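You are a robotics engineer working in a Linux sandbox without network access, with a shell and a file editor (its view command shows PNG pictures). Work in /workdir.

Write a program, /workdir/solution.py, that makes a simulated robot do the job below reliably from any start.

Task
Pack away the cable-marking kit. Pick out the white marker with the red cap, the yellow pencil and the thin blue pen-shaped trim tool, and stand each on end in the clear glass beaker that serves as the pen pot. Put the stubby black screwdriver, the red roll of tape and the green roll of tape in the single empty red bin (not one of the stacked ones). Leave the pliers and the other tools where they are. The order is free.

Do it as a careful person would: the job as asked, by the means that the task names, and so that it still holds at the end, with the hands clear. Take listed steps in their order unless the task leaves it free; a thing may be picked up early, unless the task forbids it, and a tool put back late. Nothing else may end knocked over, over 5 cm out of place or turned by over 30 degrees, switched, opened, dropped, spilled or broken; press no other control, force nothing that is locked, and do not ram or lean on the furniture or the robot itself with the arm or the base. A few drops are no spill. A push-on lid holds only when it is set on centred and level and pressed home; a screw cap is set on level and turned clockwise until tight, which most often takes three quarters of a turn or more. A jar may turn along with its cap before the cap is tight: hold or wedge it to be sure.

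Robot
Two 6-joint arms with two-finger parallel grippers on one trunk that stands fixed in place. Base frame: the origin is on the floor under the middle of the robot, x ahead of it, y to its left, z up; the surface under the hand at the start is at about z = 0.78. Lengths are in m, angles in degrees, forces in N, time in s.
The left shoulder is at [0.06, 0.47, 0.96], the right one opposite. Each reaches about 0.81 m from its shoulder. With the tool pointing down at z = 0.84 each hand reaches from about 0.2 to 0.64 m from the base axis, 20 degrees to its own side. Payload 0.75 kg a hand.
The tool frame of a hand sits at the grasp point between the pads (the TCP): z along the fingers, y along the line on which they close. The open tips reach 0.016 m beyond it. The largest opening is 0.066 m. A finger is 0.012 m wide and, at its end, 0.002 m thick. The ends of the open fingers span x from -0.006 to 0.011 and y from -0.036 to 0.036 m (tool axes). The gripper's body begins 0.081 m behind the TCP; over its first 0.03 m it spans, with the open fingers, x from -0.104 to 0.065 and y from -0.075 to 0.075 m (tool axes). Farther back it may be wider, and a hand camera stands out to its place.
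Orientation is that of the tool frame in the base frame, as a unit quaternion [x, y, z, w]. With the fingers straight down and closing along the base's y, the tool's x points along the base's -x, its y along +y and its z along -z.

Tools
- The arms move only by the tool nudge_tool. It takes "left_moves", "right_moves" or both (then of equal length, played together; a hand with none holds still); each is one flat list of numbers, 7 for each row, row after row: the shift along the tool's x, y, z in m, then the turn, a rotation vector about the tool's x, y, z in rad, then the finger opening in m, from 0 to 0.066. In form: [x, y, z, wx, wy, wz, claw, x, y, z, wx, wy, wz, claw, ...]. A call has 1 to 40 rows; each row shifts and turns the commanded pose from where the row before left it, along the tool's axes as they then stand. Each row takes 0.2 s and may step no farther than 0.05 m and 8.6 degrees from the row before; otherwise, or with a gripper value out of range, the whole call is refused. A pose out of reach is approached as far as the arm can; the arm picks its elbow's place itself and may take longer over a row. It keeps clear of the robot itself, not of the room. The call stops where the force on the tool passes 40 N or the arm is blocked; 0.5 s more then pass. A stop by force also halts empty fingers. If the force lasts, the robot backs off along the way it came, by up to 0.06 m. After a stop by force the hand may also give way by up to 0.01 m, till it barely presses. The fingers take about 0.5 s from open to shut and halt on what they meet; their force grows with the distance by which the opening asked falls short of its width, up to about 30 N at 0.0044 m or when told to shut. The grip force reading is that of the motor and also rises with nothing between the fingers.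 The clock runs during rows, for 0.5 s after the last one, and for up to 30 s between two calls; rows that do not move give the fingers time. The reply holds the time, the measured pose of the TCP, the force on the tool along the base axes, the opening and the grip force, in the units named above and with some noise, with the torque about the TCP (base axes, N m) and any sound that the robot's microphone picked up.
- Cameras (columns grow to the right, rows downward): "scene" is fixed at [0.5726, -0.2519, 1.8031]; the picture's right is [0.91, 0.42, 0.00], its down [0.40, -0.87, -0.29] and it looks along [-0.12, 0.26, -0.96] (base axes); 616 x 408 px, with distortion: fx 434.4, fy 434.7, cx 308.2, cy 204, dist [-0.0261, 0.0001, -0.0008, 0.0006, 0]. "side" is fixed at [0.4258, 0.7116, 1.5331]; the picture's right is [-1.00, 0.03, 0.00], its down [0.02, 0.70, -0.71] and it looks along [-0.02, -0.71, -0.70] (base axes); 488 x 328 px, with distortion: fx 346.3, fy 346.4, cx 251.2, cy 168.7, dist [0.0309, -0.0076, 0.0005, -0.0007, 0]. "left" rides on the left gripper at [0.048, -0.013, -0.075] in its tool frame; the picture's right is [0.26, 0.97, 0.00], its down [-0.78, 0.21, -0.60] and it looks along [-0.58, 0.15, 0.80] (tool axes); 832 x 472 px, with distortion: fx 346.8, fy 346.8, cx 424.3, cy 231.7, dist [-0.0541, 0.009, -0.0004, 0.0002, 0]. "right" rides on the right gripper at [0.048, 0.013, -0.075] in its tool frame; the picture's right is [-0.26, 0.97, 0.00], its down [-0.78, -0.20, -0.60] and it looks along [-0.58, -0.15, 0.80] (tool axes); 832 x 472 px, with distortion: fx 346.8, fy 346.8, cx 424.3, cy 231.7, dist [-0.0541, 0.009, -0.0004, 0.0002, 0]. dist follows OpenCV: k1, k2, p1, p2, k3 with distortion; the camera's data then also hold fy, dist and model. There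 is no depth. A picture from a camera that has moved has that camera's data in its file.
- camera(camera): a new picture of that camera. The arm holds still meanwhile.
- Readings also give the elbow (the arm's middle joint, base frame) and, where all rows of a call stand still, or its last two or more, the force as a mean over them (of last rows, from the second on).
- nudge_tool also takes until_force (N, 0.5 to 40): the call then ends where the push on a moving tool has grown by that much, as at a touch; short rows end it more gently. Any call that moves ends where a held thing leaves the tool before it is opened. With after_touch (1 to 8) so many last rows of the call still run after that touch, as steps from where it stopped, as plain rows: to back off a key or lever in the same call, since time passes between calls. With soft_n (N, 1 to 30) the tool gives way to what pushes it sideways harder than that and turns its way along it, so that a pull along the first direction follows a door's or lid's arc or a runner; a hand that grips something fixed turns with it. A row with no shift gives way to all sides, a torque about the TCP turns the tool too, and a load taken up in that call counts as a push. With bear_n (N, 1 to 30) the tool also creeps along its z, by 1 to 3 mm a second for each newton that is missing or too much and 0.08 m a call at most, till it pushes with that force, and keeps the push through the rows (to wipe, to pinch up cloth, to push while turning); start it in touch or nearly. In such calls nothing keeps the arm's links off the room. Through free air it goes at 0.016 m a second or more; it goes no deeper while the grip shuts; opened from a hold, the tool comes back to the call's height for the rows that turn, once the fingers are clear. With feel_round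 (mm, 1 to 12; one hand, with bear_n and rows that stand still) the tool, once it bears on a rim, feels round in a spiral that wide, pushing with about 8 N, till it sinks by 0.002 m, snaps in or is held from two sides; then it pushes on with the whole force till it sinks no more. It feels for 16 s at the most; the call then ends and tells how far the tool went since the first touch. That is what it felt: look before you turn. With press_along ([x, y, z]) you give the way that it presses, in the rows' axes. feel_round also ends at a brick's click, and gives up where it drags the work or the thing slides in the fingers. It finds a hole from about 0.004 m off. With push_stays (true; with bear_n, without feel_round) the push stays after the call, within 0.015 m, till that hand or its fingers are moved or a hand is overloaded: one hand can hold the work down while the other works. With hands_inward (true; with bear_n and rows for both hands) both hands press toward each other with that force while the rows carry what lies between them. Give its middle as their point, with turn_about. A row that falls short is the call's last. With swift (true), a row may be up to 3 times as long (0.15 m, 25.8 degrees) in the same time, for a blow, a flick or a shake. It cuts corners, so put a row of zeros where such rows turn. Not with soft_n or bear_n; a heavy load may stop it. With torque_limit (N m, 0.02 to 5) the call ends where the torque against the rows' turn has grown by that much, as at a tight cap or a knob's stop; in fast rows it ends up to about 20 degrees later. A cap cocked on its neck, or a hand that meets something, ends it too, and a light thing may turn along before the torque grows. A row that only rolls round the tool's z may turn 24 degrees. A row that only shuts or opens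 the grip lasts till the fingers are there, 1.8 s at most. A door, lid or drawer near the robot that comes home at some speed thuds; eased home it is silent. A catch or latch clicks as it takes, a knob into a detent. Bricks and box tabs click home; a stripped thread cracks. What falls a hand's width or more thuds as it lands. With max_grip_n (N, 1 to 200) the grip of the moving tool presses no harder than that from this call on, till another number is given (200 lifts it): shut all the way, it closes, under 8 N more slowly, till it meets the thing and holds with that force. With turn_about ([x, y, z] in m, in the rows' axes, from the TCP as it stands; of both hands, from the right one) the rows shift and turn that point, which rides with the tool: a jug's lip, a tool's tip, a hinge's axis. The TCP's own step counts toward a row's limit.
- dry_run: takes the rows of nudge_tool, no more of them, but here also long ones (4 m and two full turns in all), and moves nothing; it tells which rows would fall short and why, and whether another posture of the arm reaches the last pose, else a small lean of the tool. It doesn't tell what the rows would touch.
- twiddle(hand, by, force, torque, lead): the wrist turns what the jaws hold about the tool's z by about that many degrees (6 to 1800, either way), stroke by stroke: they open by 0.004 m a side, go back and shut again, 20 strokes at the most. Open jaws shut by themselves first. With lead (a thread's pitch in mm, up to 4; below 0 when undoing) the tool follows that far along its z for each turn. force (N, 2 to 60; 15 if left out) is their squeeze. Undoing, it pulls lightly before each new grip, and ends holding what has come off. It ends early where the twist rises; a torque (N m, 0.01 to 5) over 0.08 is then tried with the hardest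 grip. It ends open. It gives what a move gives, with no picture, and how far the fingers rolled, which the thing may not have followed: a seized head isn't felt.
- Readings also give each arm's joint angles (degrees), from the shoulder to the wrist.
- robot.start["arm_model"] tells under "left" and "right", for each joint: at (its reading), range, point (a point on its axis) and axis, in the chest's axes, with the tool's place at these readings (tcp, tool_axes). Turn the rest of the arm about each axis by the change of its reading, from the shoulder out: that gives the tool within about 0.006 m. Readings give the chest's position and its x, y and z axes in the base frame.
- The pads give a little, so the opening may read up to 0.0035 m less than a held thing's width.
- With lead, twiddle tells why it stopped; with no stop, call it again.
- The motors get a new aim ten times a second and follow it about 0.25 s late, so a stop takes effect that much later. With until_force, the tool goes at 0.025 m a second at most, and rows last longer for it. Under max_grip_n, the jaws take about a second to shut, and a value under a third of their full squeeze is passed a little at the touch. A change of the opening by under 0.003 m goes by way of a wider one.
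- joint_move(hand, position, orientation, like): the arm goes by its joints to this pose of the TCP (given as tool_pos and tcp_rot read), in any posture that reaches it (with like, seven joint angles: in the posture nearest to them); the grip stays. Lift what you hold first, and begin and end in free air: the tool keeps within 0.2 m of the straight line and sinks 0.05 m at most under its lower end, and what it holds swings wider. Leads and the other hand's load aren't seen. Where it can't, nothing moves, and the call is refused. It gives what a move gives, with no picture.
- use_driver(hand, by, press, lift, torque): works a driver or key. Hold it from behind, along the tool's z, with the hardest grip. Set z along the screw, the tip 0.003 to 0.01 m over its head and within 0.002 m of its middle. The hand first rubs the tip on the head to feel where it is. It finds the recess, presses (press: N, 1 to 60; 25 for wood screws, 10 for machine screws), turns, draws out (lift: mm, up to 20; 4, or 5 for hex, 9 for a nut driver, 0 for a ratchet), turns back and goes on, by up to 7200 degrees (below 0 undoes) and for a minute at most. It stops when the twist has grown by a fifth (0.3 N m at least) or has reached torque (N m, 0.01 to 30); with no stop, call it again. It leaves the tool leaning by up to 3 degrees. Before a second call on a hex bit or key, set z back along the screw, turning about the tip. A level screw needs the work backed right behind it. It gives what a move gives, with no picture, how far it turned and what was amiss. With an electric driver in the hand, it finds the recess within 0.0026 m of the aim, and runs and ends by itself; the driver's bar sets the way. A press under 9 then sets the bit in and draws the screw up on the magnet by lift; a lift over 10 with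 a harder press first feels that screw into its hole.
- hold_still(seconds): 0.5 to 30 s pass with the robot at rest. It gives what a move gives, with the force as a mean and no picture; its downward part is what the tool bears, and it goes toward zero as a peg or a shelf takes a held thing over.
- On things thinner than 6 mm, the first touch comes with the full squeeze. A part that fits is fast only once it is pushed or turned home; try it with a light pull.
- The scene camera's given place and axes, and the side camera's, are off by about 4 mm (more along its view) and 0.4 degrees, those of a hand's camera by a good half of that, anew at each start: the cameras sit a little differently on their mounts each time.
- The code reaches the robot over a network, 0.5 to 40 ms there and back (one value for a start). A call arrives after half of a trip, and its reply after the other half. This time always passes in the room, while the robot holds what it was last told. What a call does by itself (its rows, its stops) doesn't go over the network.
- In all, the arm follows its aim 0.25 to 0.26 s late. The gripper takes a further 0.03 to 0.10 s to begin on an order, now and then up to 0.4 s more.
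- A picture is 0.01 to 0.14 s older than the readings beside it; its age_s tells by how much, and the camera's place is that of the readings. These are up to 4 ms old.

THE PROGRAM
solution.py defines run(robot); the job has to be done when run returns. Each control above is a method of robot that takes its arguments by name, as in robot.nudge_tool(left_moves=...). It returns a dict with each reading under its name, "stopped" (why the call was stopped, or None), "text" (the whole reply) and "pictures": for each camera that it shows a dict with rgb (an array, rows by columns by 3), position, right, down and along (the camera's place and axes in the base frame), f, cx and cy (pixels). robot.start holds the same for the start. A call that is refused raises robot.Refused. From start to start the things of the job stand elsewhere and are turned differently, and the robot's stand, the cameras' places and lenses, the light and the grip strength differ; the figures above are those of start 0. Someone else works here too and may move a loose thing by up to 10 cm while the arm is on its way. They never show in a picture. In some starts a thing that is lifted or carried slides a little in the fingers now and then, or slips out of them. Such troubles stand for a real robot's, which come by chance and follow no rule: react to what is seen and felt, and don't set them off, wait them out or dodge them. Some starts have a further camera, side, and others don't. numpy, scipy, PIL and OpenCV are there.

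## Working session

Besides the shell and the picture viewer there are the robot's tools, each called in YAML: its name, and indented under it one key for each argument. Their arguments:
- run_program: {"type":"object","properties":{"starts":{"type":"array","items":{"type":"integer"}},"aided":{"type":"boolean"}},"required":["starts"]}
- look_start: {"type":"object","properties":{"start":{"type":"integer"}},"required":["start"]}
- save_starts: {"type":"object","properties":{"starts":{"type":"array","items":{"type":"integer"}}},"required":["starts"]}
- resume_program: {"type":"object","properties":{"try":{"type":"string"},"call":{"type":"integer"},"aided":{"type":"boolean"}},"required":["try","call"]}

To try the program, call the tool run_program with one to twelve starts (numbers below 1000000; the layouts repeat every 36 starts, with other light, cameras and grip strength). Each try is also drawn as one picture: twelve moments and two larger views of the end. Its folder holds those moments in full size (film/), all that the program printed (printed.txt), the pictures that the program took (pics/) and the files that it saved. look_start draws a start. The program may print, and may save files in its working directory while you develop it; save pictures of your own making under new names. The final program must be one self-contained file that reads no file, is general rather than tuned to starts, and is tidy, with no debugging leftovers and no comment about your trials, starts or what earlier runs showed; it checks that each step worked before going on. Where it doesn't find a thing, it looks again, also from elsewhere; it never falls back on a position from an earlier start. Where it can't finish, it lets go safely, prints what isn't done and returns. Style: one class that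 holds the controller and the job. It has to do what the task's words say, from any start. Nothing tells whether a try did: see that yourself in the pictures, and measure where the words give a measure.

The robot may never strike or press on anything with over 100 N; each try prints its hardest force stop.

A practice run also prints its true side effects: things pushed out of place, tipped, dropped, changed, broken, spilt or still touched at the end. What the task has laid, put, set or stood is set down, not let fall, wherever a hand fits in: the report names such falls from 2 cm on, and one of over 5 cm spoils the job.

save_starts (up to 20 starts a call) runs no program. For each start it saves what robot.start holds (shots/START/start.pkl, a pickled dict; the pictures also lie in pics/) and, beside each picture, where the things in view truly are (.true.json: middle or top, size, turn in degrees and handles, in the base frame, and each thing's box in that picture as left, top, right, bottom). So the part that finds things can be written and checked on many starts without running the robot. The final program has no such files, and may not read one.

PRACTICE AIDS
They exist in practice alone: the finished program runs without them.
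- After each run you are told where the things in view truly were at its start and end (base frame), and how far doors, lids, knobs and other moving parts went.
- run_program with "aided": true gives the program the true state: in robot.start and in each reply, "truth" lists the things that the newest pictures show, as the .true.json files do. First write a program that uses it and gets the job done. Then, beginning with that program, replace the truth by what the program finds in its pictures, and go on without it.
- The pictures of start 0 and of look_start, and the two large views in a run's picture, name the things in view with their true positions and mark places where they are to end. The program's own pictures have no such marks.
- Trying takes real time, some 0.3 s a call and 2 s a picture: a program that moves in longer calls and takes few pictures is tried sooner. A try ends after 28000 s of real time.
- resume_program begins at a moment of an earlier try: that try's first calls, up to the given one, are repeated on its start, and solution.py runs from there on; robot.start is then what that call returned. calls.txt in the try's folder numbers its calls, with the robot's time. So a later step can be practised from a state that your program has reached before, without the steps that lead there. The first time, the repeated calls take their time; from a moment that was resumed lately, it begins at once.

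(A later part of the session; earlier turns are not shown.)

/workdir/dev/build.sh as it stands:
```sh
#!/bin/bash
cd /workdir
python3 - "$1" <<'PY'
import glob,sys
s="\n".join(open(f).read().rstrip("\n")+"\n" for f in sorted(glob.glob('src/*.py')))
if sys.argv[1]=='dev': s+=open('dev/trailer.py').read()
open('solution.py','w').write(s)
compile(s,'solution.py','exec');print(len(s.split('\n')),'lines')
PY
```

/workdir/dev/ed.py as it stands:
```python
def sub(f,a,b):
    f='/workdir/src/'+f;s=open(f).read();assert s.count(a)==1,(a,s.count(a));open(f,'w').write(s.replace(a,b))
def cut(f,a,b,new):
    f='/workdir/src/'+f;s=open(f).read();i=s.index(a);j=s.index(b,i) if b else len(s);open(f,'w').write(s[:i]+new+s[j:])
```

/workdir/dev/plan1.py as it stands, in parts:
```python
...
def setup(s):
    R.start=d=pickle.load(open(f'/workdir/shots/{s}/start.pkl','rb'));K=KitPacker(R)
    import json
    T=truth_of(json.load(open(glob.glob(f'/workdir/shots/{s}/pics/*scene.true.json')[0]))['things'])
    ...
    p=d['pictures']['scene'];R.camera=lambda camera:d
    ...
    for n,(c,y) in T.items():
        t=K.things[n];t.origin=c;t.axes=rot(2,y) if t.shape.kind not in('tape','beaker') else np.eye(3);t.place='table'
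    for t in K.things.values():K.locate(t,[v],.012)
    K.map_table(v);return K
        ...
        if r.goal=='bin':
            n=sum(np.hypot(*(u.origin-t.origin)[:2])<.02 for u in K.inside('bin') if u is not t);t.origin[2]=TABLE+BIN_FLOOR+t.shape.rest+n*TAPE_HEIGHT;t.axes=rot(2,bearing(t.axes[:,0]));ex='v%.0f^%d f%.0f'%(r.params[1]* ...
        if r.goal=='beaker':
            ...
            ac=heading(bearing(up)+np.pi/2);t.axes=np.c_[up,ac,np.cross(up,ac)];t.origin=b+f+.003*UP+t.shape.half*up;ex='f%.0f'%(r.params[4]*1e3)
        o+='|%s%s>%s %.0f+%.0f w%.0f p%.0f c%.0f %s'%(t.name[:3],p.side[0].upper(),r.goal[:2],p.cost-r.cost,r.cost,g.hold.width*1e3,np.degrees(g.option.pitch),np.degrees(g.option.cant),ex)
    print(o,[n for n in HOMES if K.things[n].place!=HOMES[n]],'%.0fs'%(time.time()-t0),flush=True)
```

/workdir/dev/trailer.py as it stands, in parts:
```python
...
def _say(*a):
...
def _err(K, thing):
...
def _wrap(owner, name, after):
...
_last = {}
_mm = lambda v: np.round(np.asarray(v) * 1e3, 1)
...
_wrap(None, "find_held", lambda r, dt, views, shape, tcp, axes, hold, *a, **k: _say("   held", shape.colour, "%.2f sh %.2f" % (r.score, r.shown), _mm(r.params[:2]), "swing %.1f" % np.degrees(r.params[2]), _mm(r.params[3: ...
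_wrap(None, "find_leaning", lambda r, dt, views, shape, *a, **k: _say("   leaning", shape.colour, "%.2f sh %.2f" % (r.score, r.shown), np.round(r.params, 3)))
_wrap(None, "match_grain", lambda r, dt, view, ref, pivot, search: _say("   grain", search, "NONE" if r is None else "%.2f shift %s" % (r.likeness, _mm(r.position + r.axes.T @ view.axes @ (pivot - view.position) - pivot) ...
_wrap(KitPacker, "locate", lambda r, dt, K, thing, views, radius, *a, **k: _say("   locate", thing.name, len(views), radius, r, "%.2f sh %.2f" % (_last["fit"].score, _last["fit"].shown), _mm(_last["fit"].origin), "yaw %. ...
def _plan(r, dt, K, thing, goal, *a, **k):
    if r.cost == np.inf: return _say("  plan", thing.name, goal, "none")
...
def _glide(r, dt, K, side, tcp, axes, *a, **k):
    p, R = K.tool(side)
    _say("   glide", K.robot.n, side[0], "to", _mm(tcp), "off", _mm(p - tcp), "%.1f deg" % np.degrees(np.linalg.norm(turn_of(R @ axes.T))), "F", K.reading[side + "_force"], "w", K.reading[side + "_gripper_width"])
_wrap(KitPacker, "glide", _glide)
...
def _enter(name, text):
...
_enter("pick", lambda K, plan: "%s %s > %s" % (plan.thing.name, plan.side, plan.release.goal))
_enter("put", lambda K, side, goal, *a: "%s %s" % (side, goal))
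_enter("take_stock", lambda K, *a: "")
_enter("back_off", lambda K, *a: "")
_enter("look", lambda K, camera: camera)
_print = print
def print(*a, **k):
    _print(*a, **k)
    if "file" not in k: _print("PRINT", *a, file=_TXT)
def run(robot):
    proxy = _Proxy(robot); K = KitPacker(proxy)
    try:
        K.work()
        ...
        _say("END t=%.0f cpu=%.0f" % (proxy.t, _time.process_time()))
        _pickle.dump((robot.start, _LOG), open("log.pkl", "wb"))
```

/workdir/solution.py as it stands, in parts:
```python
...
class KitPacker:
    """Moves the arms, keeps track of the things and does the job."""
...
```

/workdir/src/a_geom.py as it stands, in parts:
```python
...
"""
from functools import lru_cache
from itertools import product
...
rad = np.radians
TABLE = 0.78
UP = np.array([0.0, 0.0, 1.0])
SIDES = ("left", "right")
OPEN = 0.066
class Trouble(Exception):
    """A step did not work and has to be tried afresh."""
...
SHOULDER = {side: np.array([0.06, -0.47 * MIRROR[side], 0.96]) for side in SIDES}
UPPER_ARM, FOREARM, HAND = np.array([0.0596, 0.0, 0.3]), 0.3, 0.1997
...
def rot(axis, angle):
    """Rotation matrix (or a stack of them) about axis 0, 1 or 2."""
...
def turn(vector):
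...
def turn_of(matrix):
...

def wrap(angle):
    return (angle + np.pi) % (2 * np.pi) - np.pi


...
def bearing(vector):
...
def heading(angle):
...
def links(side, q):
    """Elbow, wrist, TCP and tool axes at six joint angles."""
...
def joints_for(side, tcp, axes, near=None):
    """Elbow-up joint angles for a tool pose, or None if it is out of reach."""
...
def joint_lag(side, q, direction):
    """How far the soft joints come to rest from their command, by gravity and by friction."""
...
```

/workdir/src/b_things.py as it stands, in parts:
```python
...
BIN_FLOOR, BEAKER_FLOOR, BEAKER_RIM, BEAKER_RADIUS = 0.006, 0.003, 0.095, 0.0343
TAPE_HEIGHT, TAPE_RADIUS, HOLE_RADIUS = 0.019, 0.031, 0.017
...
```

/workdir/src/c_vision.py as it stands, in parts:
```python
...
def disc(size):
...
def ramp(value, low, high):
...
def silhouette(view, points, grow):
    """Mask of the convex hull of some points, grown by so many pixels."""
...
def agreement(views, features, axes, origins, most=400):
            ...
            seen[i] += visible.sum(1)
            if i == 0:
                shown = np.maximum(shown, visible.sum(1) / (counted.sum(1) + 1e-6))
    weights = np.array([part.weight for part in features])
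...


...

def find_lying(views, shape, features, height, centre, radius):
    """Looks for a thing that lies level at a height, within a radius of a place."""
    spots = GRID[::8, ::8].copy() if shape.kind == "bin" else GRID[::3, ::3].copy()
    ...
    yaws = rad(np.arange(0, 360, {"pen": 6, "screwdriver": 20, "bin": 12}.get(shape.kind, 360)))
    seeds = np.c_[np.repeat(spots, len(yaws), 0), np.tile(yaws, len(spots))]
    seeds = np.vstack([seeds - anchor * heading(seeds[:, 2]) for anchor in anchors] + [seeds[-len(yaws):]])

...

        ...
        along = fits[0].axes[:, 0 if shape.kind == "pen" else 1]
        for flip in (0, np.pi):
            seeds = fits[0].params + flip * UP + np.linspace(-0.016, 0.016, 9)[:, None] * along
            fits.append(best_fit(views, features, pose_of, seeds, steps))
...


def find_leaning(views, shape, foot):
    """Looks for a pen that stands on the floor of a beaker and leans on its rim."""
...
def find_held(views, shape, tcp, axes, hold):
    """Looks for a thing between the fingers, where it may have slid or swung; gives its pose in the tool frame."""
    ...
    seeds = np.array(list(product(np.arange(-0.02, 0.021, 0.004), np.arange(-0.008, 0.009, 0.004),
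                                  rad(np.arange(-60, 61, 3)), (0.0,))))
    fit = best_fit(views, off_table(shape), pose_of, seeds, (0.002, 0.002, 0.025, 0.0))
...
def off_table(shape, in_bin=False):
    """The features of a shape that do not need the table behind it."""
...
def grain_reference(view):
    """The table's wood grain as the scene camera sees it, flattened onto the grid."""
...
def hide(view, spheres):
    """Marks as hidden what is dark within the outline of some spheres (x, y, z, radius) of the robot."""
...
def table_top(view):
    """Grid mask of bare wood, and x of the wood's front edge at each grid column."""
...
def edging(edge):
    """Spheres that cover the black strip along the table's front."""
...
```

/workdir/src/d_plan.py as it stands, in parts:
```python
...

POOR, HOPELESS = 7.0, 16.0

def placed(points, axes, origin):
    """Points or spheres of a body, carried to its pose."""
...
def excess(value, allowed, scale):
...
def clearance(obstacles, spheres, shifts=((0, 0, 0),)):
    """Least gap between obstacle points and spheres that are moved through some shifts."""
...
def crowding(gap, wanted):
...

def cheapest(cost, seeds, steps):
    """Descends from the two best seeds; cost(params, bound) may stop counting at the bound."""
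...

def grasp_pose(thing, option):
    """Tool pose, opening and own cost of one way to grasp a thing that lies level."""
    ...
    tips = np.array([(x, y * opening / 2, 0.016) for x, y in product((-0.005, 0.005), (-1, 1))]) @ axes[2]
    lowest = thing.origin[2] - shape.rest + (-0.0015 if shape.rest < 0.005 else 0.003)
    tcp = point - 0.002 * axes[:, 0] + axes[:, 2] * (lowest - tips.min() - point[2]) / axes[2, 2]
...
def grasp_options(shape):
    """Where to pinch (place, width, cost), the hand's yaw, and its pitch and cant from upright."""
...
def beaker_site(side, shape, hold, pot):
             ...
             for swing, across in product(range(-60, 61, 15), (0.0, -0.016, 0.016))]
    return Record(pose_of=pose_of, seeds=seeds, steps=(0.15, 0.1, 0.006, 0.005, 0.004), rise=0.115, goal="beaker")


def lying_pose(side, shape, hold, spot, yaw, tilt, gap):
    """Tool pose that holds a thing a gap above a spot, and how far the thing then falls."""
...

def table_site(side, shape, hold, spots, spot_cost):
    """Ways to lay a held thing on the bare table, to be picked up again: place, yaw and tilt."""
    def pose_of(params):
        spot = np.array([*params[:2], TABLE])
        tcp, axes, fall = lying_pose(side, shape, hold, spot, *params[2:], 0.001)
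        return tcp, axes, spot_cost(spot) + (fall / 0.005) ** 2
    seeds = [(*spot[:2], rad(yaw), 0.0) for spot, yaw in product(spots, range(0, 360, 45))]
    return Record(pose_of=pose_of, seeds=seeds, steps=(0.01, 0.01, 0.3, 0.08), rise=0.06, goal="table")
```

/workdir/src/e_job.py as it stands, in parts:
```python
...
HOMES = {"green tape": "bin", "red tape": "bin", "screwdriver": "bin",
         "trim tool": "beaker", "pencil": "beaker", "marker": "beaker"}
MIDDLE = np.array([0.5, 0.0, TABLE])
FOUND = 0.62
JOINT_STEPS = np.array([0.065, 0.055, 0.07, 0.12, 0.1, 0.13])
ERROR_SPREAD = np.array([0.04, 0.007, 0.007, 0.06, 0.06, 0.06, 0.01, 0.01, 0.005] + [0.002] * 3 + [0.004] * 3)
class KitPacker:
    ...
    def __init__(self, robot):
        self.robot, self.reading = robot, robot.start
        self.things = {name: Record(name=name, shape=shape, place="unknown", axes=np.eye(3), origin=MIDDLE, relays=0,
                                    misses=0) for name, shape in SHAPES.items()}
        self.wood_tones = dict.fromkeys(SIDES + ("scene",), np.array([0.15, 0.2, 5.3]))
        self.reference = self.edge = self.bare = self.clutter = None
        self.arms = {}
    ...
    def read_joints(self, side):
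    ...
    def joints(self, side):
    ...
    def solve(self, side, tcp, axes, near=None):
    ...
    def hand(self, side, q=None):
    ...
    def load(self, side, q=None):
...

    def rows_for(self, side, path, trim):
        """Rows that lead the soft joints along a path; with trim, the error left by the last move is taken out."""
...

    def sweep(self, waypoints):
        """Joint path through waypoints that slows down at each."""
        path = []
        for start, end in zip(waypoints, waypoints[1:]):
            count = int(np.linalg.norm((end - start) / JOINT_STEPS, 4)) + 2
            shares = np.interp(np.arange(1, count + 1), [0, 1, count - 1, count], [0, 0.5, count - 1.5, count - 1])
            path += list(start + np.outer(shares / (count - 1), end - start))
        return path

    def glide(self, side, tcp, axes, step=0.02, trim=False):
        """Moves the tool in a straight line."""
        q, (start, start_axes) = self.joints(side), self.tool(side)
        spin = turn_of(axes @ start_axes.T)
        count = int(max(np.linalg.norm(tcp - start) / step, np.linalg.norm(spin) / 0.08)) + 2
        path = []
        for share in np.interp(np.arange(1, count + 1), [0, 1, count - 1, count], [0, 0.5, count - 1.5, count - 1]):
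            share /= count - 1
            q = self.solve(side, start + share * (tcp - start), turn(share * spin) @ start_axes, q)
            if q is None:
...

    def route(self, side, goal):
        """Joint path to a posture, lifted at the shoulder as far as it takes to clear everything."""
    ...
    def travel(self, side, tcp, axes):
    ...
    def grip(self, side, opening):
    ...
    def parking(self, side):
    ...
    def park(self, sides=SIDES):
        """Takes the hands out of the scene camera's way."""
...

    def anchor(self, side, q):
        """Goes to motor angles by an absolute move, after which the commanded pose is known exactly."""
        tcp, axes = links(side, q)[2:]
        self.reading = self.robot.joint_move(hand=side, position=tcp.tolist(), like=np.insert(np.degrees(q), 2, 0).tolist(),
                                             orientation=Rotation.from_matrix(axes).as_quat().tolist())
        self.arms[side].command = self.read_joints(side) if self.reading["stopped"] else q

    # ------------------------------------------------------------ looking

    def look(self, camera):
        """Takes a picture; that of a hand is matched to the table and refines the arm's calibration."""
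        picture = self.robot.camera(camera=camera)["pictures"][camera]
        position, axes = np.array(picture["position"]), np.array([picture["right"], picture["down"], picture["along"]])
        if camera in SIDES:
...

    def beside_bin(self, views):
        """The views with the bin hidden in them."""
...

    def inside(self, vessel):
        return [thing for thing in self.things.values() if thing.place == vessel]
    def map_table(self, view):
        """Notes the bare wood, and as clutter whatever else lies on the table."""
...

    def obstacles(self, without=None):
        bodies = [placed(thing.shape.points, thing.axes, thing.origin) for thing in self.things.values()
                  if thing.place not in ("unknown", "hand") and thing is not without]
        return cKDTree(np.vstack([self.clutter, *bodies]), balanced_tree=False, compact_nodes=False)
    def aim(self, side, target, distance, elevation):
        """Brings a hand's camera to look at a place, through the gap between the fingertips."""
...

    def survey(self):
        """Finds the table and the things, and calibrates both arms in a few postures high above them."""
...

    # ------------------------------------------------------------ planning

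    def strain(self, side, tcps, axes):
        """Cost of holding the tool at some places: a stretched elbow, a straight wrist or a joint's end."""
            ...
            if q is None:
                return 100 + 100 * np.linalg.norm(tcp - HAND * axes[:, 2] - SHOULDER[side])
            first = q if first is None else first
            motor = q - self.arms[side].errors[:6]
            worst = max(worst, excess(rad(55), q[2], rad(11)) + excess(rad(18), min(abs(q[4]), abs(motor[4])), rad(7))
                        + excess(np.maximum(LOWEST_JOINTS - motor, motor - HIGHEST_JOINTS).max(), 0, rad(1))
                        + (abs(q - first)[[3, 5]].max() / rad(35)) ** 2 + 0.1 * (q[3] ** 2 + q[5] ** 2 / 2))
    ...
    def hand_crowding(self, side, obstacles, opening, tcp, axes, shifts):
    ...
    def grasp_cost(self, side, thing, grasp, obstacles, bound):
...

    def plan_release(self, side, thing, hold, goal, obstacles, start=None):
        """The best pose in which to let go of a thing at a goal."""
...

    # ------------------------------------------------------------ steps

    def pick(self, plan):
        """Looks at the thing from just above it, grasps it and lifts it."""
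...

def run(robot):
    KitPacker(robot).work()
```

```bash
cd /workdir/dev && python3 - <<'EOF'
from ed import *
# ---- vision
sub('c_vision.py','''            if i == 0:
''','''            if i < 2 and part.present:
''')
sub('c_vision.py','''def find_lying(views, shape, features, height, centre, radius):
    """Looks for a thing that lies level at a height, within a radius of a place."""''','''def find_lying(views, shape, features, height, centre, radius, yaw=None):
    """Looks for a thing that lies level at a height, within a radius of a place and perhaps near a yaw."""''')
sub('c_vision.py','''    seeds = np.c_[np.repeat(spots''','''    if yaw is not None:
        yaws = yaw + yaws[abs(wrap(yaws)) < rad(50)]
    seeds = np.c_[np.repeat(spots''')
sub('c_vision.py','''        for flip in (0, np.pi):
''','''        for flip in (0, np.pi) if yaw is None else (0,):
''')
sub('c_vision.py','rad(np.arange(-60, 61, 3))','rad(np.arange(-90, 91, 3))')
sub('c_vision.py','''def find_leaning(''','''def find_binned(views, shape, box):
    """Looks for a thing in the bin, on its floor or on the tapes."""
    fits = [find_lying(views, shape, off_table(shape, True), TABLE + BIN_FLOOR + shape.rest + layers * TAPE_HEIGHT,
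                       box.origin, 0.085) for layers in range(3)]
    for fit in fits:
        across, along, _ = (fit.origin - box.origin) @ box.axes
        fit.score *= abs(across) < 0.042 and abs(along) < 0.085
    return max(fits, key=lambda fit: fit.score)


def find_leaning(''')
# ---- planning
sub('d_plan.py','POOR, HOPELESS = 7.0, 16.0','DETOUR, POOR, HOPELESS = 2.5, 10.0, 20.0')
cut('d_plan.py','def cheapest(','def grasp_pose','''def cheapest(cost, seeds, steps, effort=2):
    """Descends from the best few seeds; cost(params, bound) may stop counting at the bound."""
    ranked = [(np.inf, None)] * effort
    for seed in np.array(seeds, float):
        ranked = sorted(ranked + [(cost(seed, ranked[-1][0]), seed)], key=lambda entry: entry[0])[:effort]
    strides = np.vstack([scale * np.diag(steps) for scale in (1, 1, 0.5, 0.5, 0.25)])
    skews = np.random.default_rng(0).normal(size=(30 * (effort - 2), len(steps)))
    strides = np.vstack([strides, skews * steps * np.linspace(0.6, 0.15, len(skews))[:, None]])
    results = []
    for value, params in ranked:
        for stride in strides:
            for trial in (params + stride, params - stride):
                trial_value = cost(trial, value)
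                if trial_value < value:
                    value, params = trial_value, trial
                    break
        results.append((value, params))
    return min(results, key=lambda entry: entry[0])


''')
cut('d_plan.py','def lying_pose(','def table_site','''def lying_pose(side, shape, hold, spot, yaw, tilt, roll, gap):
    """Tool pose that holds a thing a gap above a spot, and how far the thing then falls."""
    outward = bearing(spot - SHOULDER[side])
    axes = rot(2, outward) @ rot(1, -tilt) @ rot(0, roll) @ rot(2, yaw - outward)
    height = gap - (shape.spheres[:, :3] @ axes[2] - shape.spheres[:, 3]).min()
    tool = axes @ hold.axes.T
    return spot + height * UP - tool @ hold.origin, tool, height - shape.rest


def bin_site(side, shape, hold, box, contents):
    """Ways to lay a held thing in the bin, on its floor or on a tape: place, yaw, tilt, roll and gap."""
    tapes = [thing.origin for thing in contents if thing.shape.kind == "tape"]
    overlap = 0.058 if shape.kind == "tape" else 0.045

    def pose_of(params):
        across, along, yaw, tilt, roll, gap = params
        spot = box.origin + box.axes @ [across, along, BIN_FLOOR]
        cost = excess(abs(across), 0.025, 0.003) + excess(abs(along + 0.01), 0.055, 0.003) + excess(0.002, gap, 0.001)
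        under = [centre for centre in tapes if np.hypot(*(centre - spot)[:2]) < overlap]
        if under:
            spot[2] = max(centre[2] for centre in under) + TAPE_HEIGHT / 2
            off = min(np.hypot(*(centre - spot)[:2]) for centre in under if centre[2] > spot[2] - TAPE_HEIGHT)
            cost += (off / 0.012) ** 2 + ((spot[2] - TABLE - BIN_FLOOR) / TAPE_HEIGHT) ** 2 * (shape.kind != "tape")
        elif shape.kind == "tape":
            cost += 1.5 * ramp(along, -0.048, -0.02) * (1 - 0.5 * ramp(along, 0.0, 0.025)) * (not tapes)
        if shape.kind == "screwdriver":
            cost += excess(along + 0.026 * heading(yaw) @ box.axes[:, 1], 0.04, 0.006)
        tcp, axes, fall = lying_pose(side, shape, hold, spot, yaw, tilt, roll, gap)
        return tcp, axes, cost + min((fall / 0.009) ** 2, abs(fall) / 0.004) + excess(fall, 0.035, 0.003)

    closing = bearing(box.axes[:, 1]) - bearing(hold.axes[1]) + (0 if shape.kind == "tape" else np.pi / 2)
    places = [(0.0, along) for along in (-0.05, -0.02, 0.005, 0.03)]
    places += [((centre - box.origin) @ box.axes)[:2] for centre in tapes]
    slants = ((0, 0, 0.005), (14, 0, 0.01), (26, 0, 0.016), (24, 14, 0.008), (24, -14, 0.008))
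    seeds = [(*place, closing + flip, rad(tilt), rad(roll), gap)
             for place, flip, (tilt, roll, gap) in product(places, (0, np.pi), slants)]
    return Record(pose_of=pose_of, seeds=seeds, steps=(0.004, 0.007, 0.2, 0.1, 0.1, 0.005), rise=0.095)


''')
sub('d_plan.py','*params[2:], 0.001)','*params[2:], 0.0, 0.001)')
sub('d_plan.py',', rise=0.115, goal="beaker")',', rise=0.115)')
sub('d_plan.py',', rise=0.06, goal="table")',', rise=0.06)')

# ---- job: moving
f='e_job.py'
cut(f,'    def rows_for(','    def sweep(','''    def rows_for(self, side, path):
        """Rows that lead the soft joints along a path, commanding ahead of their lag."""
        arm, last, rows = self.arms[side], self.read_joints(side), []
        tcp, axes = links(side, arm.command)[2:]
        arm.command = joints_for(side, tcp, axes, last)
        for q in path:
            q = q - arm.errors[:6]
            arm.direction = np.clip(arm.direction + (q - last) / rad(0.06), -1, 1)
            command, last = q - joint_lag(side, q, arm.direction), q
            end, end_axes = links(side, command)[2:]
            parts = int(max(np.linalg.norm(end - tcp) / 0.046, angle_between(axes, end_axes) / 0.14)) + 1
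            for step in np.linspace(arm.command, command, parts + 1)[1:]:
                end, end_axes = links(side, step)[2:]
                rows.append([*((end - tcp) @ axes), *turn_of(axes.T @ end_axes), arm.opening])
                tcp, axes = end, end_axes
            arm.command = command
        return rows

    def play(self, rows):
        """Sends rows to one or both arms."""
        count = max(map(len, rows.values()))
        for side in rows:
            rows[side] += [[0] * 6 + [self.arms[side].opening]] * (count - len(rows[side]))
        for first in range(0, count, 40):
            moves = {side + "_moves": np.ravel(rows[side][first:first + 40]).tolist() for side in rows}
            try:
                self.reading = self.robot.nudge_tool(**moves)
            except self.robot.Refused as refusal:
                raise Trouble(str(refusal)) from refusal
            if self.reading["stopped"] or "out of reach" in self.reading["text"]:
                raise Trouble(self.reading["stopped"] or "the arm fell short")

    def follow(self, paths):
        """Leads arms along joint paths and checks that they arrive."""
        self.play({side: self.rows_for(side, path) for side, path in paths.items()})
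        for side, path in paths.items():
            goal, goal_axes = self.tool(side, path[-1])
            if np.linalg.norm(self.tool(side)[0] - goal) > 0.006:
                self.reading = self.robot.hold_still(seconds=0.6)
            tcp, axes = self.tool(side)
            if np.linalg.norm(tcp - goal) > 0.022 or angle_between(axes, goal_axes) > rad(5):
                raise Trouble(f"the {side} hand was held up")

''')
cut(f,'    def sweep(','    def route(','''    def sweep(self, waypoints):
        """Joint path through waypoints that slows down at each."""
        return [start + share * (end - start) for start, end in zip(waypoints, waypoints[1:])
                for share in eased(np.linalg.norm((end - start) / JOINT_STEPS, 4))]

    def glide(self, side, tcp, axes, step=0.02):
        """Moves the tool in a straight line; gives how far from the end it came to rest."""
        q, (start, start_axes), path = self.joints(side), self.tool(side), []
        spin = turn_of(axes @ start_axes.T)
        for share in eased(max(np.linalg.norm(tcp - start) / step, np.linalg.norm(spin) / 0.08)):
            q = self.solve(side, start + share * (tcp - start), turn(share * spin) @ start_axes, q)
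            if q is None or q[2] < rad(28):
                raise Trouble("the straight way is out of reach")
            path.append(q)
        self.follow({side: path})
        return np.linalg.norm(self.tool(side)[0] - tcp)

''')
cut(f,'    def anchor(','    # ------------------------------------------------------------ looking','''    def anchor(self, side, q):
        """Goes to motor angles by an absolute move, after which the commanded pose is known exactly."""
        tcp, axes = links(side, q)[2:]
        try:
            self.reading = self.robot.joint_move(hand=side, position=tcp.tolist(),
                                                 orientation=Rotation.from_matrix(axes).as_quat().tolist(),
                                                 like=np.insert(np.degrees(q), 2, 0).tolist())
            arrived = not self.reading["stopped"]
        except self.robot.Refused:
            arrived = False
        self.arms[side].command = q if arrived else self.read_joints(side)

''')
sub('a_geom.py','''def wrap(angle)''','''def angle_between(first, second):
    return np.linalg.norm(turn_of(first.T @ second))


def eased(steps):
    """Shares of a way that is so many steps long, with a half step at either end."""
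    count = int(steps) + 2
    return np.r_[np.arange(count - 1) + 0.5, count - 1] / (count - 1)


def wrap(angle)''')
# ---- job: looking
cut(f,'    def beside_bin(','    def inside(','''    def beside_vessels(self, views, thing=None):
        """The views with the bin and the pens in the beaker hidden in them, but for one thing."""
        box, hidden = self.things["bin"], []
        for view in views:
            cover = np.zeros(view.shown.shape, bool)
            if box.place == "table" and box is not thing:
                corners = placed(box.shape.points[::5], box.axes, box.origin)
                red = cv2.dilate(np.uint8(silhouette(view, corners, 6) & (view.maps["red"] > 0.3)), disc(3))
                cover = (red | cv2.erode(np.uint8(silhouette(view, corners, 0)), disc(5))) > 0
            for pen in self.inside("beaker"):
                if pen is not thing:
                    cover |= silhouette(view, placed(pen.shape.points[::3], pen.axes, pen.origin), 1)
            hidden.append(Record(**{**vars(view), "shown": view.shown * ~cover}))
        return hidden

    def fit_on_table(self, thing, views, radius, keep_yaw=False):
        """The best fit of a thing on the table within a radius of where it was, or anywhere."""
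        shape = thing.shape
        return find_lying(self.beside_vessels(views, thing), shape, shape.features, TABLE + shape.rest,
                          MIDDLE if radius == ANYWHERE else thing.origin, radius,
                          bearing(thing.axes[:, 0]) if keep_yaw else None)

    def fit_at_home(self, thing, views):
        """The best fit of a thing in the vessel where it belongs."""
        home = self.things[HOMES[thing.name]]
        if home.name == "bin":
            return find_binned(views, thing.shape, home)
        return find_leaning(self.beside_vessels(views, thing), thing.shape, home.origin)

    def note(self, thing, fit, place, least):
        """Takes a fit as the thing's pose if it is good enough; a vessel takes its contents along."""
        if fit.score < least:
            return False
        axes = np.eye(3) if thing.shape.kind in ("tape", "beaker") else fit.axes
        for inner in self.inside(thing.name):
            spin = axes @ thing.axes.T
            inner.axes, inner.origin = spin @ inner.axes, fit.origin + spin @ (inner.origin - thing.origin)
        thing.axes, thing.origin, thing.place = axes, fit.origin, place
        return True

    def relocate(self, thing, views):
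        """Finds a thing on the table again where it was or, if it has been moved, nearby."""
        keep_yaw = thing.name == "bin"
        fit = self.fit_on_table(thing, views, 0.012, keep_yaw)
        if fit.score < SURE:
            fit = max(fit, self.fit_on_table(thing, views, 0.13, keep_yaw), key=lambda fit: fit.score)
        return self.note(thing, fit, "table", FOUND)

''')
sub(f,'''    def obstacles(self, without=None):
        bodies = [placed(thing.shape.points, thing.axes, thing.origin) for thing in self.things.values()
                  if thing.place not in ("unknown", "hand") and thing is not without]''','''    def obstacles(self, without=None):
        bodies = [placed(thing.shape.points, thing.axes, thing.origin) for thing in self.things.values()
                  if thing.place not in ("unknown", "hand") and thing.name != without]''')
cut(f,'    def survey(','    # ------------------------------------------------------------ planning','''    def scan(self, postures):
        """Hand pictures from some postures high above the table."""
        sides, views = [side for side in SIDES if not self.arms[side].load], []
        for posture in postures:
            self.follow({side: self.sweep([self.joints(side), rad(posture)]) for side in sides})
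            views += [self.look(side) for side in sides]
        return views

    def survey(self):
        """Finds the table, calibrates both arms, and finds the things."""
        for side in SIDES:
            self.anchor(side, self.parking(side))
        scene = self.look("scene")
        self.bare, self.edge = table_top(scene)
        hide(scene, edging(self.edge))
        self.reference = grain_reference(scene)
        views = self.scan(LOOKOUTS[:3])
        if min(len(arm.sightings) for arm in self.arms.values()) < 3:
            views += self.scan(LOOKOUTS[3:])
        for thing in self.things.values():
            if not self.note(thing, self.fit_on_table(thing, [scene], ANYWHERE), "table", SURE):
                self.note(thing, self.fit_on_table(thing, [scene] + views[2:], ANYWHERE), "table", FOUND)
            if thing.name == "bin":
                self.note(thing, self.fit_on_table(thing, [scene] + views, 0.012), "table", FOUND)
        self.map_table(scene)

    def search(self, thing, scene):
        """Looks for a lost thing from more and more places, on the table and in its vessel."""
        if self.note(thing, self.fit_on_table(thing, [scene], ANYWHERE), "table", SURE):
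            return
        thing.searches += 1
        home, views = self.things.get(HOMES.get(thing.name)), [scene]
        for target in ([home] if home and home.place == "table" else []) + [thing, None]:
            side = min(SIDES, key=lambda side: np.linalg.norm((target or thing).origin - SHOULDER[side]))
            if target is None:
                views += self.scan(LOOKOUTS)
            elif not self.arms[side].load:
                views += self.aim(side, target.origin, 0.28, rad(50 if target.name == "beaker" else 75))
            self.park()
            fits = [(self.fit_on_table(thing, views, ANYWHERE), "table")]
            if home and home.place == "table":
                fits.append((self.fit_at_home(thing, views[:2]), home.name))
            if self.note(thing, *max(fits, key=lambda entry: entry[0].score), FOUND if target is None else SURE):
                return

    def take_stock(self):
        """With the hands out of the way, brings the places of all things up to date."""
        self.park()
        scene = self.look("scene")
        for thing in self.things.values():
            if thing.place == "table" and not self.relocate(thing, [scene]):
                thing.place = "unknown"
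        self.map_table(scene)
        for thing in self.things.values():
            if thing.place == "unknown" and thing.searches < 3:
                self.search(thing, scene)
                self.map_table(scene)

''')
sub(f,'''FOUND = 0.62
''','''FOUND, SURE, ANYWHERE = 0.58, 0.72, 0.55
LOOKOUTS = ([35, 2, 99, 0, 79, 0], [37, 6, 97, 0, 58, -77], [34, 12, 91, -16, 50, -119],
            [25, 10, 90, 15, 70, 60], [20, 5, 95, 0, 75, -30])
''')
sub(f,'''origin=MIDDLE, relays=0,
                                    misses=0) for name''','''origin=MIDDLE,
                                    relays=0, misses=0, searches=0, failed=[]) for name''')
# ---- job: planning
sub(f,'''                return 100 + 100 * np.linalg.norm(tcp - HAND * axes[:, 2] - SHOULDER[side])''','''                return 1000 * np.linalg.norm(tcp - HAND * axes[:, 2] - SHOULDER[side])''')
sub(f,'''            worst = max(worst, excess(rad(55), q[2], rad(11)) + excess(rad(18), min(abs(q[4]), abs(motor[4])), rad(7))
''','''            worst = max(worst, excess(rad(55), q[2], rad(11)) + excess(rad(39), q[2], rad(1.5))
                        + excess(rad(18), min(abs(q[4]), abs(motor[4])), rad(7))
''')
cut(f,'    def plan_release(','    # ------------------------------------------------------------ steps','''    def plan_release(self, side, thing, hold, goal, obstacles, earlier=None):
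        """The best pose in which to let go of a thing at a goal; an earlier plan is improved on with care."""
        site = self.site(side, thing, hold, goal, obstacles)
        opening = min(OPEN, hold.width + (0.02 if goal == "table" else 0.009))
        lifts = np.outer(np.linspace(0, site.rise - 0.015, 7), UP)

        def cost(params, bound):
            tcp, axes, total = site.pose_of(params)
            total += excess(TABLE + 0.001, (tcp + 0.016 * axes[:, 2])[2], 0.002)
            if earlier:
                total += 0.7 * min(1.0, angle_between(axes, earlier.axes))
            if total < bound:
                total += self.strain(side, [tcp, tcp + site.rise * UP], axes)
            if total < bound:
                total += self.hand_crowding(side, obstacles, opening, tcp, axes, lifts[:3])
            if total < bound:
                spheres = placed(thing.shape.spheres, axes @ hold.axes, tcp + axes @ hold.origin)
                total += crowding(clearance(obstacles, spheres, lifts), 0.011 if goal == "beaker" else 0.008)
            return total

        seeds = site.seeds + ([earlier.params] if earlier else [])
        value, params = cheapest(cost, seeds, site.steps, 4 if earlier else 2)
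        tcp, axes, _ = site.pose_of(params)
        return Record(cost=value, params=params, tcp=tcp, axes=axes, opening=opening, rise=site.rise, goal=goal)

    def plan_move(self, thing, goal):
        """The best arm and grasp to bring a thing to a goal; grasps that have failed cost more."""
        obstacles = self.obstacles(thing.name)
        grasps = [grasp_pose(thing, option) for option in grasp_options(thing.shape)]
        families = {}
        for side, grasp in product(SIDES, sorted(grasps, key=lambda grasp: grasp.cost)):
            option = grasp.option
            key = side, option.grip, option.pitch, (option.cant if thing.shape.kind == "tape" else option.yaw)
            bound = families[key][0] if key in families else 2 * HOPELESS
            cost = self.grasp_cost(side, thing, grasp, obstacles, bound) if grasp.cost < bound else bound
            if cost < bound:
                families[key] = cost, side, grasp
        best = Record(cost=np.inf)
        for side in SIDES:
            choices = [(cost + thing.failed.count((side, grasp.option.grip, grasp.option.yaw)), grasp)
                       for cost, owner, grasp in families.values() if owner == side]
            least = 0.0
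            for cost, grasp in sorted(choices, key=lambda choice: choice[0])[:16]:
                if cost + 0.5 * least < best.cost:
                    release = self.plan_release(side, thing, grasp.hold, goal, obstacles)
                    least = min(least or np.inf, release.cost, 2 * POOR)
                    if cost + release.cost < best.cost:
                        best = Record(cost=cost + release.cost, thing=thing, side=side, grasp=grasp, release=release)
        if best.cost < np.inf:
            release = self.plan_release(best.side, thing, best.grasp.hold, goal, obstacles, best.release)
            best.cost, best.release = best.cost - best.release.cost + release.cost, release
        return best

    def plan_thing(self, thing):
        """Brings a thing straight home, unless that goes better by way of another place on the table."""
        home, detour = HOMES[thing.name], DETOUR * (1 + 2 * thing.relays)
        direct = self.plan_move(thing, home)
        if direct.cost < detour + 1.5 or thing.relays > 3:
            return direct
        relay = self.plan_move(thing, "table")
        if relay.cost + detour < direct.cost:
            release, hold = relay.release, relay.grasp.hold
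            waiting = Record(**{**vars(thing), "axes": rot(2, bearing(release.axes @ hold.axes[:, 0])),
                                "origin": np.r_[release.params[:2], thing.origin[2]]})
            onward = self.plan_move(waiting, home)
            if relay.cost + onward.cost + detour < direct.cost:
                relay.cost = max(relay.cost, onward.cost)
                return relay
        return direct

    def next_plan(self):
        """The first move in the usual order that goes well, else the best; the screwdriver waits for the tapes."""
        plans = []
        for name in sorted(HOMES, key=lambda name: self.things[name].misses // 3):
            thing = self.things[name]
            if name == "screwdriver" and any(plan.thing.shape.kind == "tape" for plan in plans):
                continue
            if thing.place == self.things[HOMES[name]].place == "table" and thing.misses < 8:
                plan = self.plan_thing(thing)
                if plan.cost < POOR:
                    return plan
                plans += [plan] * int(plan.cost < 2 * HOPELESS)
        return min(plans, key=lambda plan: plan.cost, default=None)

''')
cut(f,'    def pick(','def run(robot)','''    def sight(self, side, thing, grasp, close):
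        """Looks at a thing from the approaching hand and fits the grasp to what it sees."""
        fit, option = self.fit_on_table(thing, [self.look(side)], 0.012, close), grasp.option
        if thing.shape.kind == "pen" and fit.axes[:, 0] @ thing.axes[:, 0] < 0:
            other_end = thing.shape.grips[option.grip == thing.shape.grips[0]]
            option = Record(**{**vars(option), "yaw": option.yaw + np.pi, "grip": other_end})
        if self.note(thing, fit, "table", FOUND):
            fitted = grasp_pose(thing, option)
            if (np.linalg.norm(fitted.tcp - grasp.tcp) < (0.008 if close else 0.022)
                    and angle_between(fitted.axes, grasp.axes) < rad(25)):
                return fitted
        raise Trouble(f"the {thing.name} is not where it was")

    def check_grip(self, side, thing, hold):
        if not -0.0045 < self.reading[side + "_gripper_width"] - hold.width < 0.009:
            raise Trouble(f"the {thing.name} is not between the fingers")

    def pick(self, plan):
        """Comes down on a thing in two stages, looking at each, then grasps and lifts it."""
        side, thing, grasp = plan.side, plan.thing, plan.grasp
        arm = self.arms[side]
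        arm.opening = OPEN
        self.travel(side, grasp.tcp + grasp.entry + 0.055 * UP, grasp.axes)
        grasp = self.sight(side, thing, grasp, close=False)
        arm.opening = grasp.opening
        self.glide(side, grasp.tcp + grasp.entry, grasp.axes)
        grasp = self.sight(side, thing, grasp, close=True)
        if self.glide(side, grasp.tcp, grasp.axes, 0.008) > 0.009:
            raise Trouble(f"the fingers met something at the {thing.name}")
        self.grip(side, 0.0)
        self.check_grip(side, thing, grasp.hold)
        tcp, axes = self.tool(side)
        grasp.hold.origin += (grasp.tcp - tcp) @ axes * [1, 0, 1]
        arm.load, arm.hold, thing.place = thing, grasp.hold, "hand"
        self.glide(side, grasp.tcp + grasp.entry + 0.055 * UP, grasp.axes, 0.015)
        self.check_grip(side, thing, arm.hold)

    def check_hold(self, side, views):
        """Sees how the thing now sits between the fingers."""
        arm = self.arms[side]
        fit = find_held(views, arm.load.shape, *self.tool(side), arm.hold)
        if fit.score > FOUND:
            arm.hold.axes, arm.hold.origin = fit.axes, fit.origin
        return fit.score > FOUND

    def hover(self, side, release):
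        """Carries the held thing over its goal, looks at both, and gives the release that fits what is seen."""
        arm, other, goal = self.arms[side], SIDES[side == "left"], release.goal
        self.travel(side, release.tcp + release.rise * UP, release.axes)
        if goal == "table":
            return release
        vessel = self.things[goal]
        if goal == "beaker":
            views = self.aim(other, vessel.origin + 0.11 * UP, 0.3, rad(42)) + [self.look("scene")]
            if not self.check_hold(side, views[:-1]):
                views = self.aim(other, vessel.origin + 0.13 * UP, 0.24, rad(25)) + views
                if not self.check_hold(side, views):
                    raise Trouble(f"the {arm.load.name} cannot be seen in the hand")
        else:
            views = [self.look(side), self.look("scene")]
        before = vessel.origin
        if not self.relocate(vessel, views) or np.linalg.norm(vessel.origin - before) > 0.025:
            raise Trouble(f"the {goal} is not where it was")
        return self.plan_release(side, arm.load, arm.hold, goal, self.obstacles(), release)

    def put(self, side, earlier):
        """Sets the held thing down at its goal, or on the table if that will not go, and sees that it stays."""
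        arm, goal = self.arms[side], earlier.goal
        thing = arm.load
        release = self.plan_release(side, thing, arm.hold, goal, self.obstacles(), earlier)
        if release.cost < 2 * HOPELESS and thing.misses < 7:
            release = self.hover(side, release)
        if goal != "table" and (release.cost > 2 * HOPELESS or thing.misses >= 7):
            goal = "table"
            release = self.hover(side, self.plan_release(side, thing, arm.hold, goal, self.obstacles()))
        self.travel(side, release.tcp + (release.rise - 0.008) * UP, release.axes)
        if self.glide(side, release.tcp + 0.022 * UP, release.axes, 0.015) > 0.008 and thing.misses < 4:
            raise Trouble(f"the {thing.name} met something on the way down")
        self.glide(side, release.tcp, release.axes, 0.008)
        self.check_grip(side, thing, arm.hold)
        tcp, axes = self.tool(side)
        thing.axes, thing.origin = axes @ arm.hold.axes, tcp + axes @ arm.hold.origin
        thing.place, arm.load = goal, None
        thing.relays += goal == "table"
        self.grip(side, release.opening)
        self.glide(side, release.tcp + release.rise * UP, release.axes, 0.015)
        if goal != "table":
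            self.confirm(side, thing)

    def confirm(self, side, thing):
        """Sees whether a thing that has been let go is in its vessel, and how the things lie there."""
        vessel = self.things[thing.place]
        if vessel.name == "bin":
            self.grip(side, OPEN)
            views = [self.look(side)]
            self.park([side])
        else:
            self.park([side])
            views = [self.look(SIDES[side == "left"])]
        views.append(self.look("scene"))
        self.relocate(vessel, views)
        if not self.note(thing, self.fit_at_home(thing, views), vessel.name, FOUND):
            thing.place = "unknown"
        for pen in self.inside("beaker") * (vessel.name == "beaker"):
            if pen is not thing:
                self.note(pen, self.fit_at_home(pen, views), "beaker", FOUND)

    def back_off(self):
        """After trouble: forgets what has been lost, lets go of a bad grip, rises and takes up the arms afresh."""
        for side, arm in self.arms.items():
            self.reading = self.robot.hold_still(seconds=0.5)
            width = self.reading[side + "_gripper_width"]
            if arm.load and width < arm.hold.width - 0.0045:
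                arm.load.place, arm.load = "unknown", None
            if arm.load is None and arm.opening < OPEN:
                arm.opening = round(min(OPEN, width + 0.012), 3)
            height = np.vstack([self.hand(side), self.load(side)])[:, 2].min() - TABLE
            upward = self.tool(side)[1][2] * np.clip(0.15 - height, 0.0, 0.11) / 6
            with suppress(Trouble):
                if height < 0.15:
                    self.play({side: [[0] * 6 + [arm.opening]] * 2 + [[*upward, 0, 0, 0, arm.opening]] * 6})
            q = self.read_joints(side)
            self.anchor(side, q - joint_lag(side, q, 0.0) - rad([0, 1.5, 0, 0, 0, 0]))

    def step(self, plan):
        """Does one move, or finishes that of a thing still held; gives False when nothing is left to try."""
        self.take_stock()
        if not any(arm.load for arm in self.arms.values()):
            plan = self.plan = self.next_plan()
            if plan is None:
                return False
            self.pick(plan)
        self.put(plan.side, plan.release)
        return True

    def work(self):
        for _ in range(30):
            try:
                if self.clutter is None:
                    self.survey()
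                if not self.step(self.plan):
                    break
            except Trouble as trouble:
                print("trying again:", trouble)
                if self.plan:
                    option = self.plan.grasp.option
                    self.plan.thing.misses += 1
                    self.plan.thing.failed.append((self.plan.side, option.grip, option.yaw))
                self.back_off()
        for name, home in HOMES.items():
            if self.things[name].place != home:
                print(f"not done: the {name} is not in the {home}")


''')
sub(f,'self.reference = self.edge = self.bare = self.clutter = None','self.reference = self.edge = self.bare = self.clutter = self.plan = None')
sub('a_geom.py','from functools import','from contextlib import suppress\nfrom functools import')
sub('d_plan.py','-0.0015 if shape.rest','-0.001 if shape.rest')
EOF
sed -i 's/for t in K.things.values():K.locate(t,\[v\],.012)/for t in K.things.values():K.note(t,K.fit_on_table(t,[v],.012,True),"table",.6)/' plan1.py
python3 - <<'EOF'
s=open('/workdir/dev/plan1.py').read()
s=s.replace("<.02 for u","<.028 for u")
s=s.replace("o+='|%s%s>%s %.0f+%.0f w%.0f p%.0f c%.0f %s'%(t.name[:3],p.side[0].upper(),r.goal[:2],p.cost-r.cost,r.cost,g.hold.width*1e3,np.degrees(g.option.pitch),np.degrees(g.option.cant),ex)",
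"o+='|%s%s%s %.0f+%.0f w%.0f %s'%(t.name[:2],p.side[0].upper(),'>T'*(r.goal=='table'),p.cost-r.cost,r.cost,g.hold.width*1e3,ex)")
open('/workdir/dev/plan1.py','w').write(s)
EOF
export OMP_NUM_THREADS=1 OPENBLAS_NUM_THREADS=1; (python3 plan1.py 0 1 2 > /tmp/a 2>&1 &  python3 plan1.py 8 4 > /tmp/b 2>&1; wait; cat /tmp/a /tmp/b)
```

```text
 0|grL 1+4 w15 v-40^0 f13|reR 1+1 w15 v-41^1 f8|scR 0+5 w34 v-40^2 f4|trL 0+1 w7 f8|peL 0+0 w7 f5|maL 0+2 w18 f8 [] 77s
 1|grL 4+4 w15 v-45^0 f10|reR 0+0 w15 v25^0 f3|scR 0+4 w34 v25^1 f10|trL 0+1 w7 f5|peL 0+1 w7 f6|maL 0+3 w18 f5 [] 60s
 2|grL 1+3 w15 v40^0 f12|reR 0+0 w15 v-47^0 f2|scR 1+1 w6 v-47^1 f4|trL 0+1 w7 f3|peL 0+1 w7 f5|maL 0+2 w18 f5 [] 46s
 8|grL 4+5 w15 v44^0 f17|reR 1+4 w15 v-29^0 f15|scR>T 3+0 w34 |scR 1+2 w6 v-29^1 f4|trL 1+1 w7 f5|peL 0+1 w7 f6|maL 1+2 w20 f6 [] 104s
 4|grL 2+4 w15 v41^0 f16|reR 0+0 w15 v-50^0 f3|scR 1+1 w6 v-51^1 f3|trL 1+1 w7 f8|peL 0+1 w7 f10|maL 0+3 w18 f8 [] 53s
```

```bash
cd /workdir/dev && python3 - <<'EOF'
from ed import *
sub('d_plan.py','''            cost += (off / 0.012) ** 2 + ((spot[2] - TABLE - BIN_FLOOR) / TAPE_HEIGHT) ** 2 * (shape.kind != "tape")
''','''            cost += (off / 0.012) ** 2 + ((spot[2] - TABLE - BIN_FLOOR) / TAPE_HEIGHT) ** 2
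''')
s=open('trailer.py').read()
i=s.index('_wrap(KitPacker, "locate"');j=s.index('def _plan(')
s=s[:i]+'''def _fit(tag):
    return lambda r, dt, K, thing, views, *a, **k: _say("   " + tag, thing.name, len(views), *a, "%.2f sh %.2f" % (r.score, r.shown), _mm(r.origin), "yaw %.0f" % np.degrees(bearing(r.axes[:, 0])), _err(K, Record(name=thing.name, origin=r.origin, axes=r.axes)), "%.1fs" % dt)
_wrap(KitPacker, "fit_on_table", _fit("table"))
_wrap(KitPacker, "fit_at_home", _fit("home"))
_VIEWS = {}
_wrap(KitPacker, "look", lambda v, dt, K, camera: _VIEWS.update({K.robot.n: (v.position, v.axes, v.wood_tone, cv2.imencode(".png", np.uint8(v.shown))[1], {n: (t.place, t.axes.copy(), t.origin.copy()) for n, t in K.things.items()},
      {s: (K.tool(s), a.load and a.load.name, a.hold and (a.hold.axes.copy(), a.hold.origin.copy(), a.hold.width), a.opening) for s, a in K.arms.items()})}))
def _rel(r, dt, K, side, thing, hold, goal, obstacles, earlier=None):
    if K.arms[side].load: _say("  release", goal, "%.1f" % r.cost, np.round(r.params, 3), "%.1fs" % dt)
_wrap(KitPacker, "plan_release", _rel)
def _held(K, side):
    arm = K.arms[side]
    if not arm.load: return ""
    tcp, axes = K.tool(side)
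    return "HOLD " + _err(K, Record(name=arm.load.name, origin=tcp + axes @ arm.hold.origin, axes=axes @ arm.hold.axes))
'''+s[j:]
s=s.replace('''"F", K.reading[side + "_force"], "w", K.reading[side + "_gripper_width"])''','''"Fz", K.reading[side + "_force"][2], "w", K.reading[side + "_gripper_width"], _held(K, side))''')
s=s.replace('''lambda K, side, goal, *a: "%s %s" % (side, goal))''','''lambda K, side, earlier, *a: "%s %s" % (side, earlier.goal))''')
s=s.replace('''_enter("look", lambda K, camera: camera)''','''_enter("search", lambda K, thing, *a: thing.name)
_enter("confirm", lambda K, side, thing: thing.name)''')
s=s.replace('''_pickle.dump((robot.start, _LOG), open("log.pkl", "wb"))''','''_pickle.dump((robot.start, _LOG), open("log.pkl", "wb")); _pickle.dump(_VIEWS, open("views.pkl", "wb"))''')
s=s.replace('''_say("   grain", search,''','''_say("   grain", _last["K"].robot.n, search,''').replace('K = KitPacker(proxy)','K = _last["K"] = KitPacker(proxy)')
s=s.replace('''_wrap(None, "find_leaning"''','''0 and _wrap(None, "find_leaning"''')
s=s.replace('''    if "file" not in k: _print("PRINT", *a, file=_TXT)''','''    if "file" not in k: _print("PRINT", *a, file=_TXT)''').replace('''    _print(*a, **k)
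''','''    if "file" in k or not str(a[0]).startswith("trying"): _print(*a, **k)
''')
open('trailer.py','w').write(s)
EOF
cd .. && dev/build.sh dev && python3 -m pyflakes solution.py 2>&1 | head; cd dev; export OMP_NUM_THREADS=1 OPENBLAS_NUM_THREADS=1; nohup nice -n 19 python3 plan1.py $(seq 3 35) > /tmp/plan_all 2>&1 &
```

```text
1578 lines
python3.13: No module named pyflakes
```

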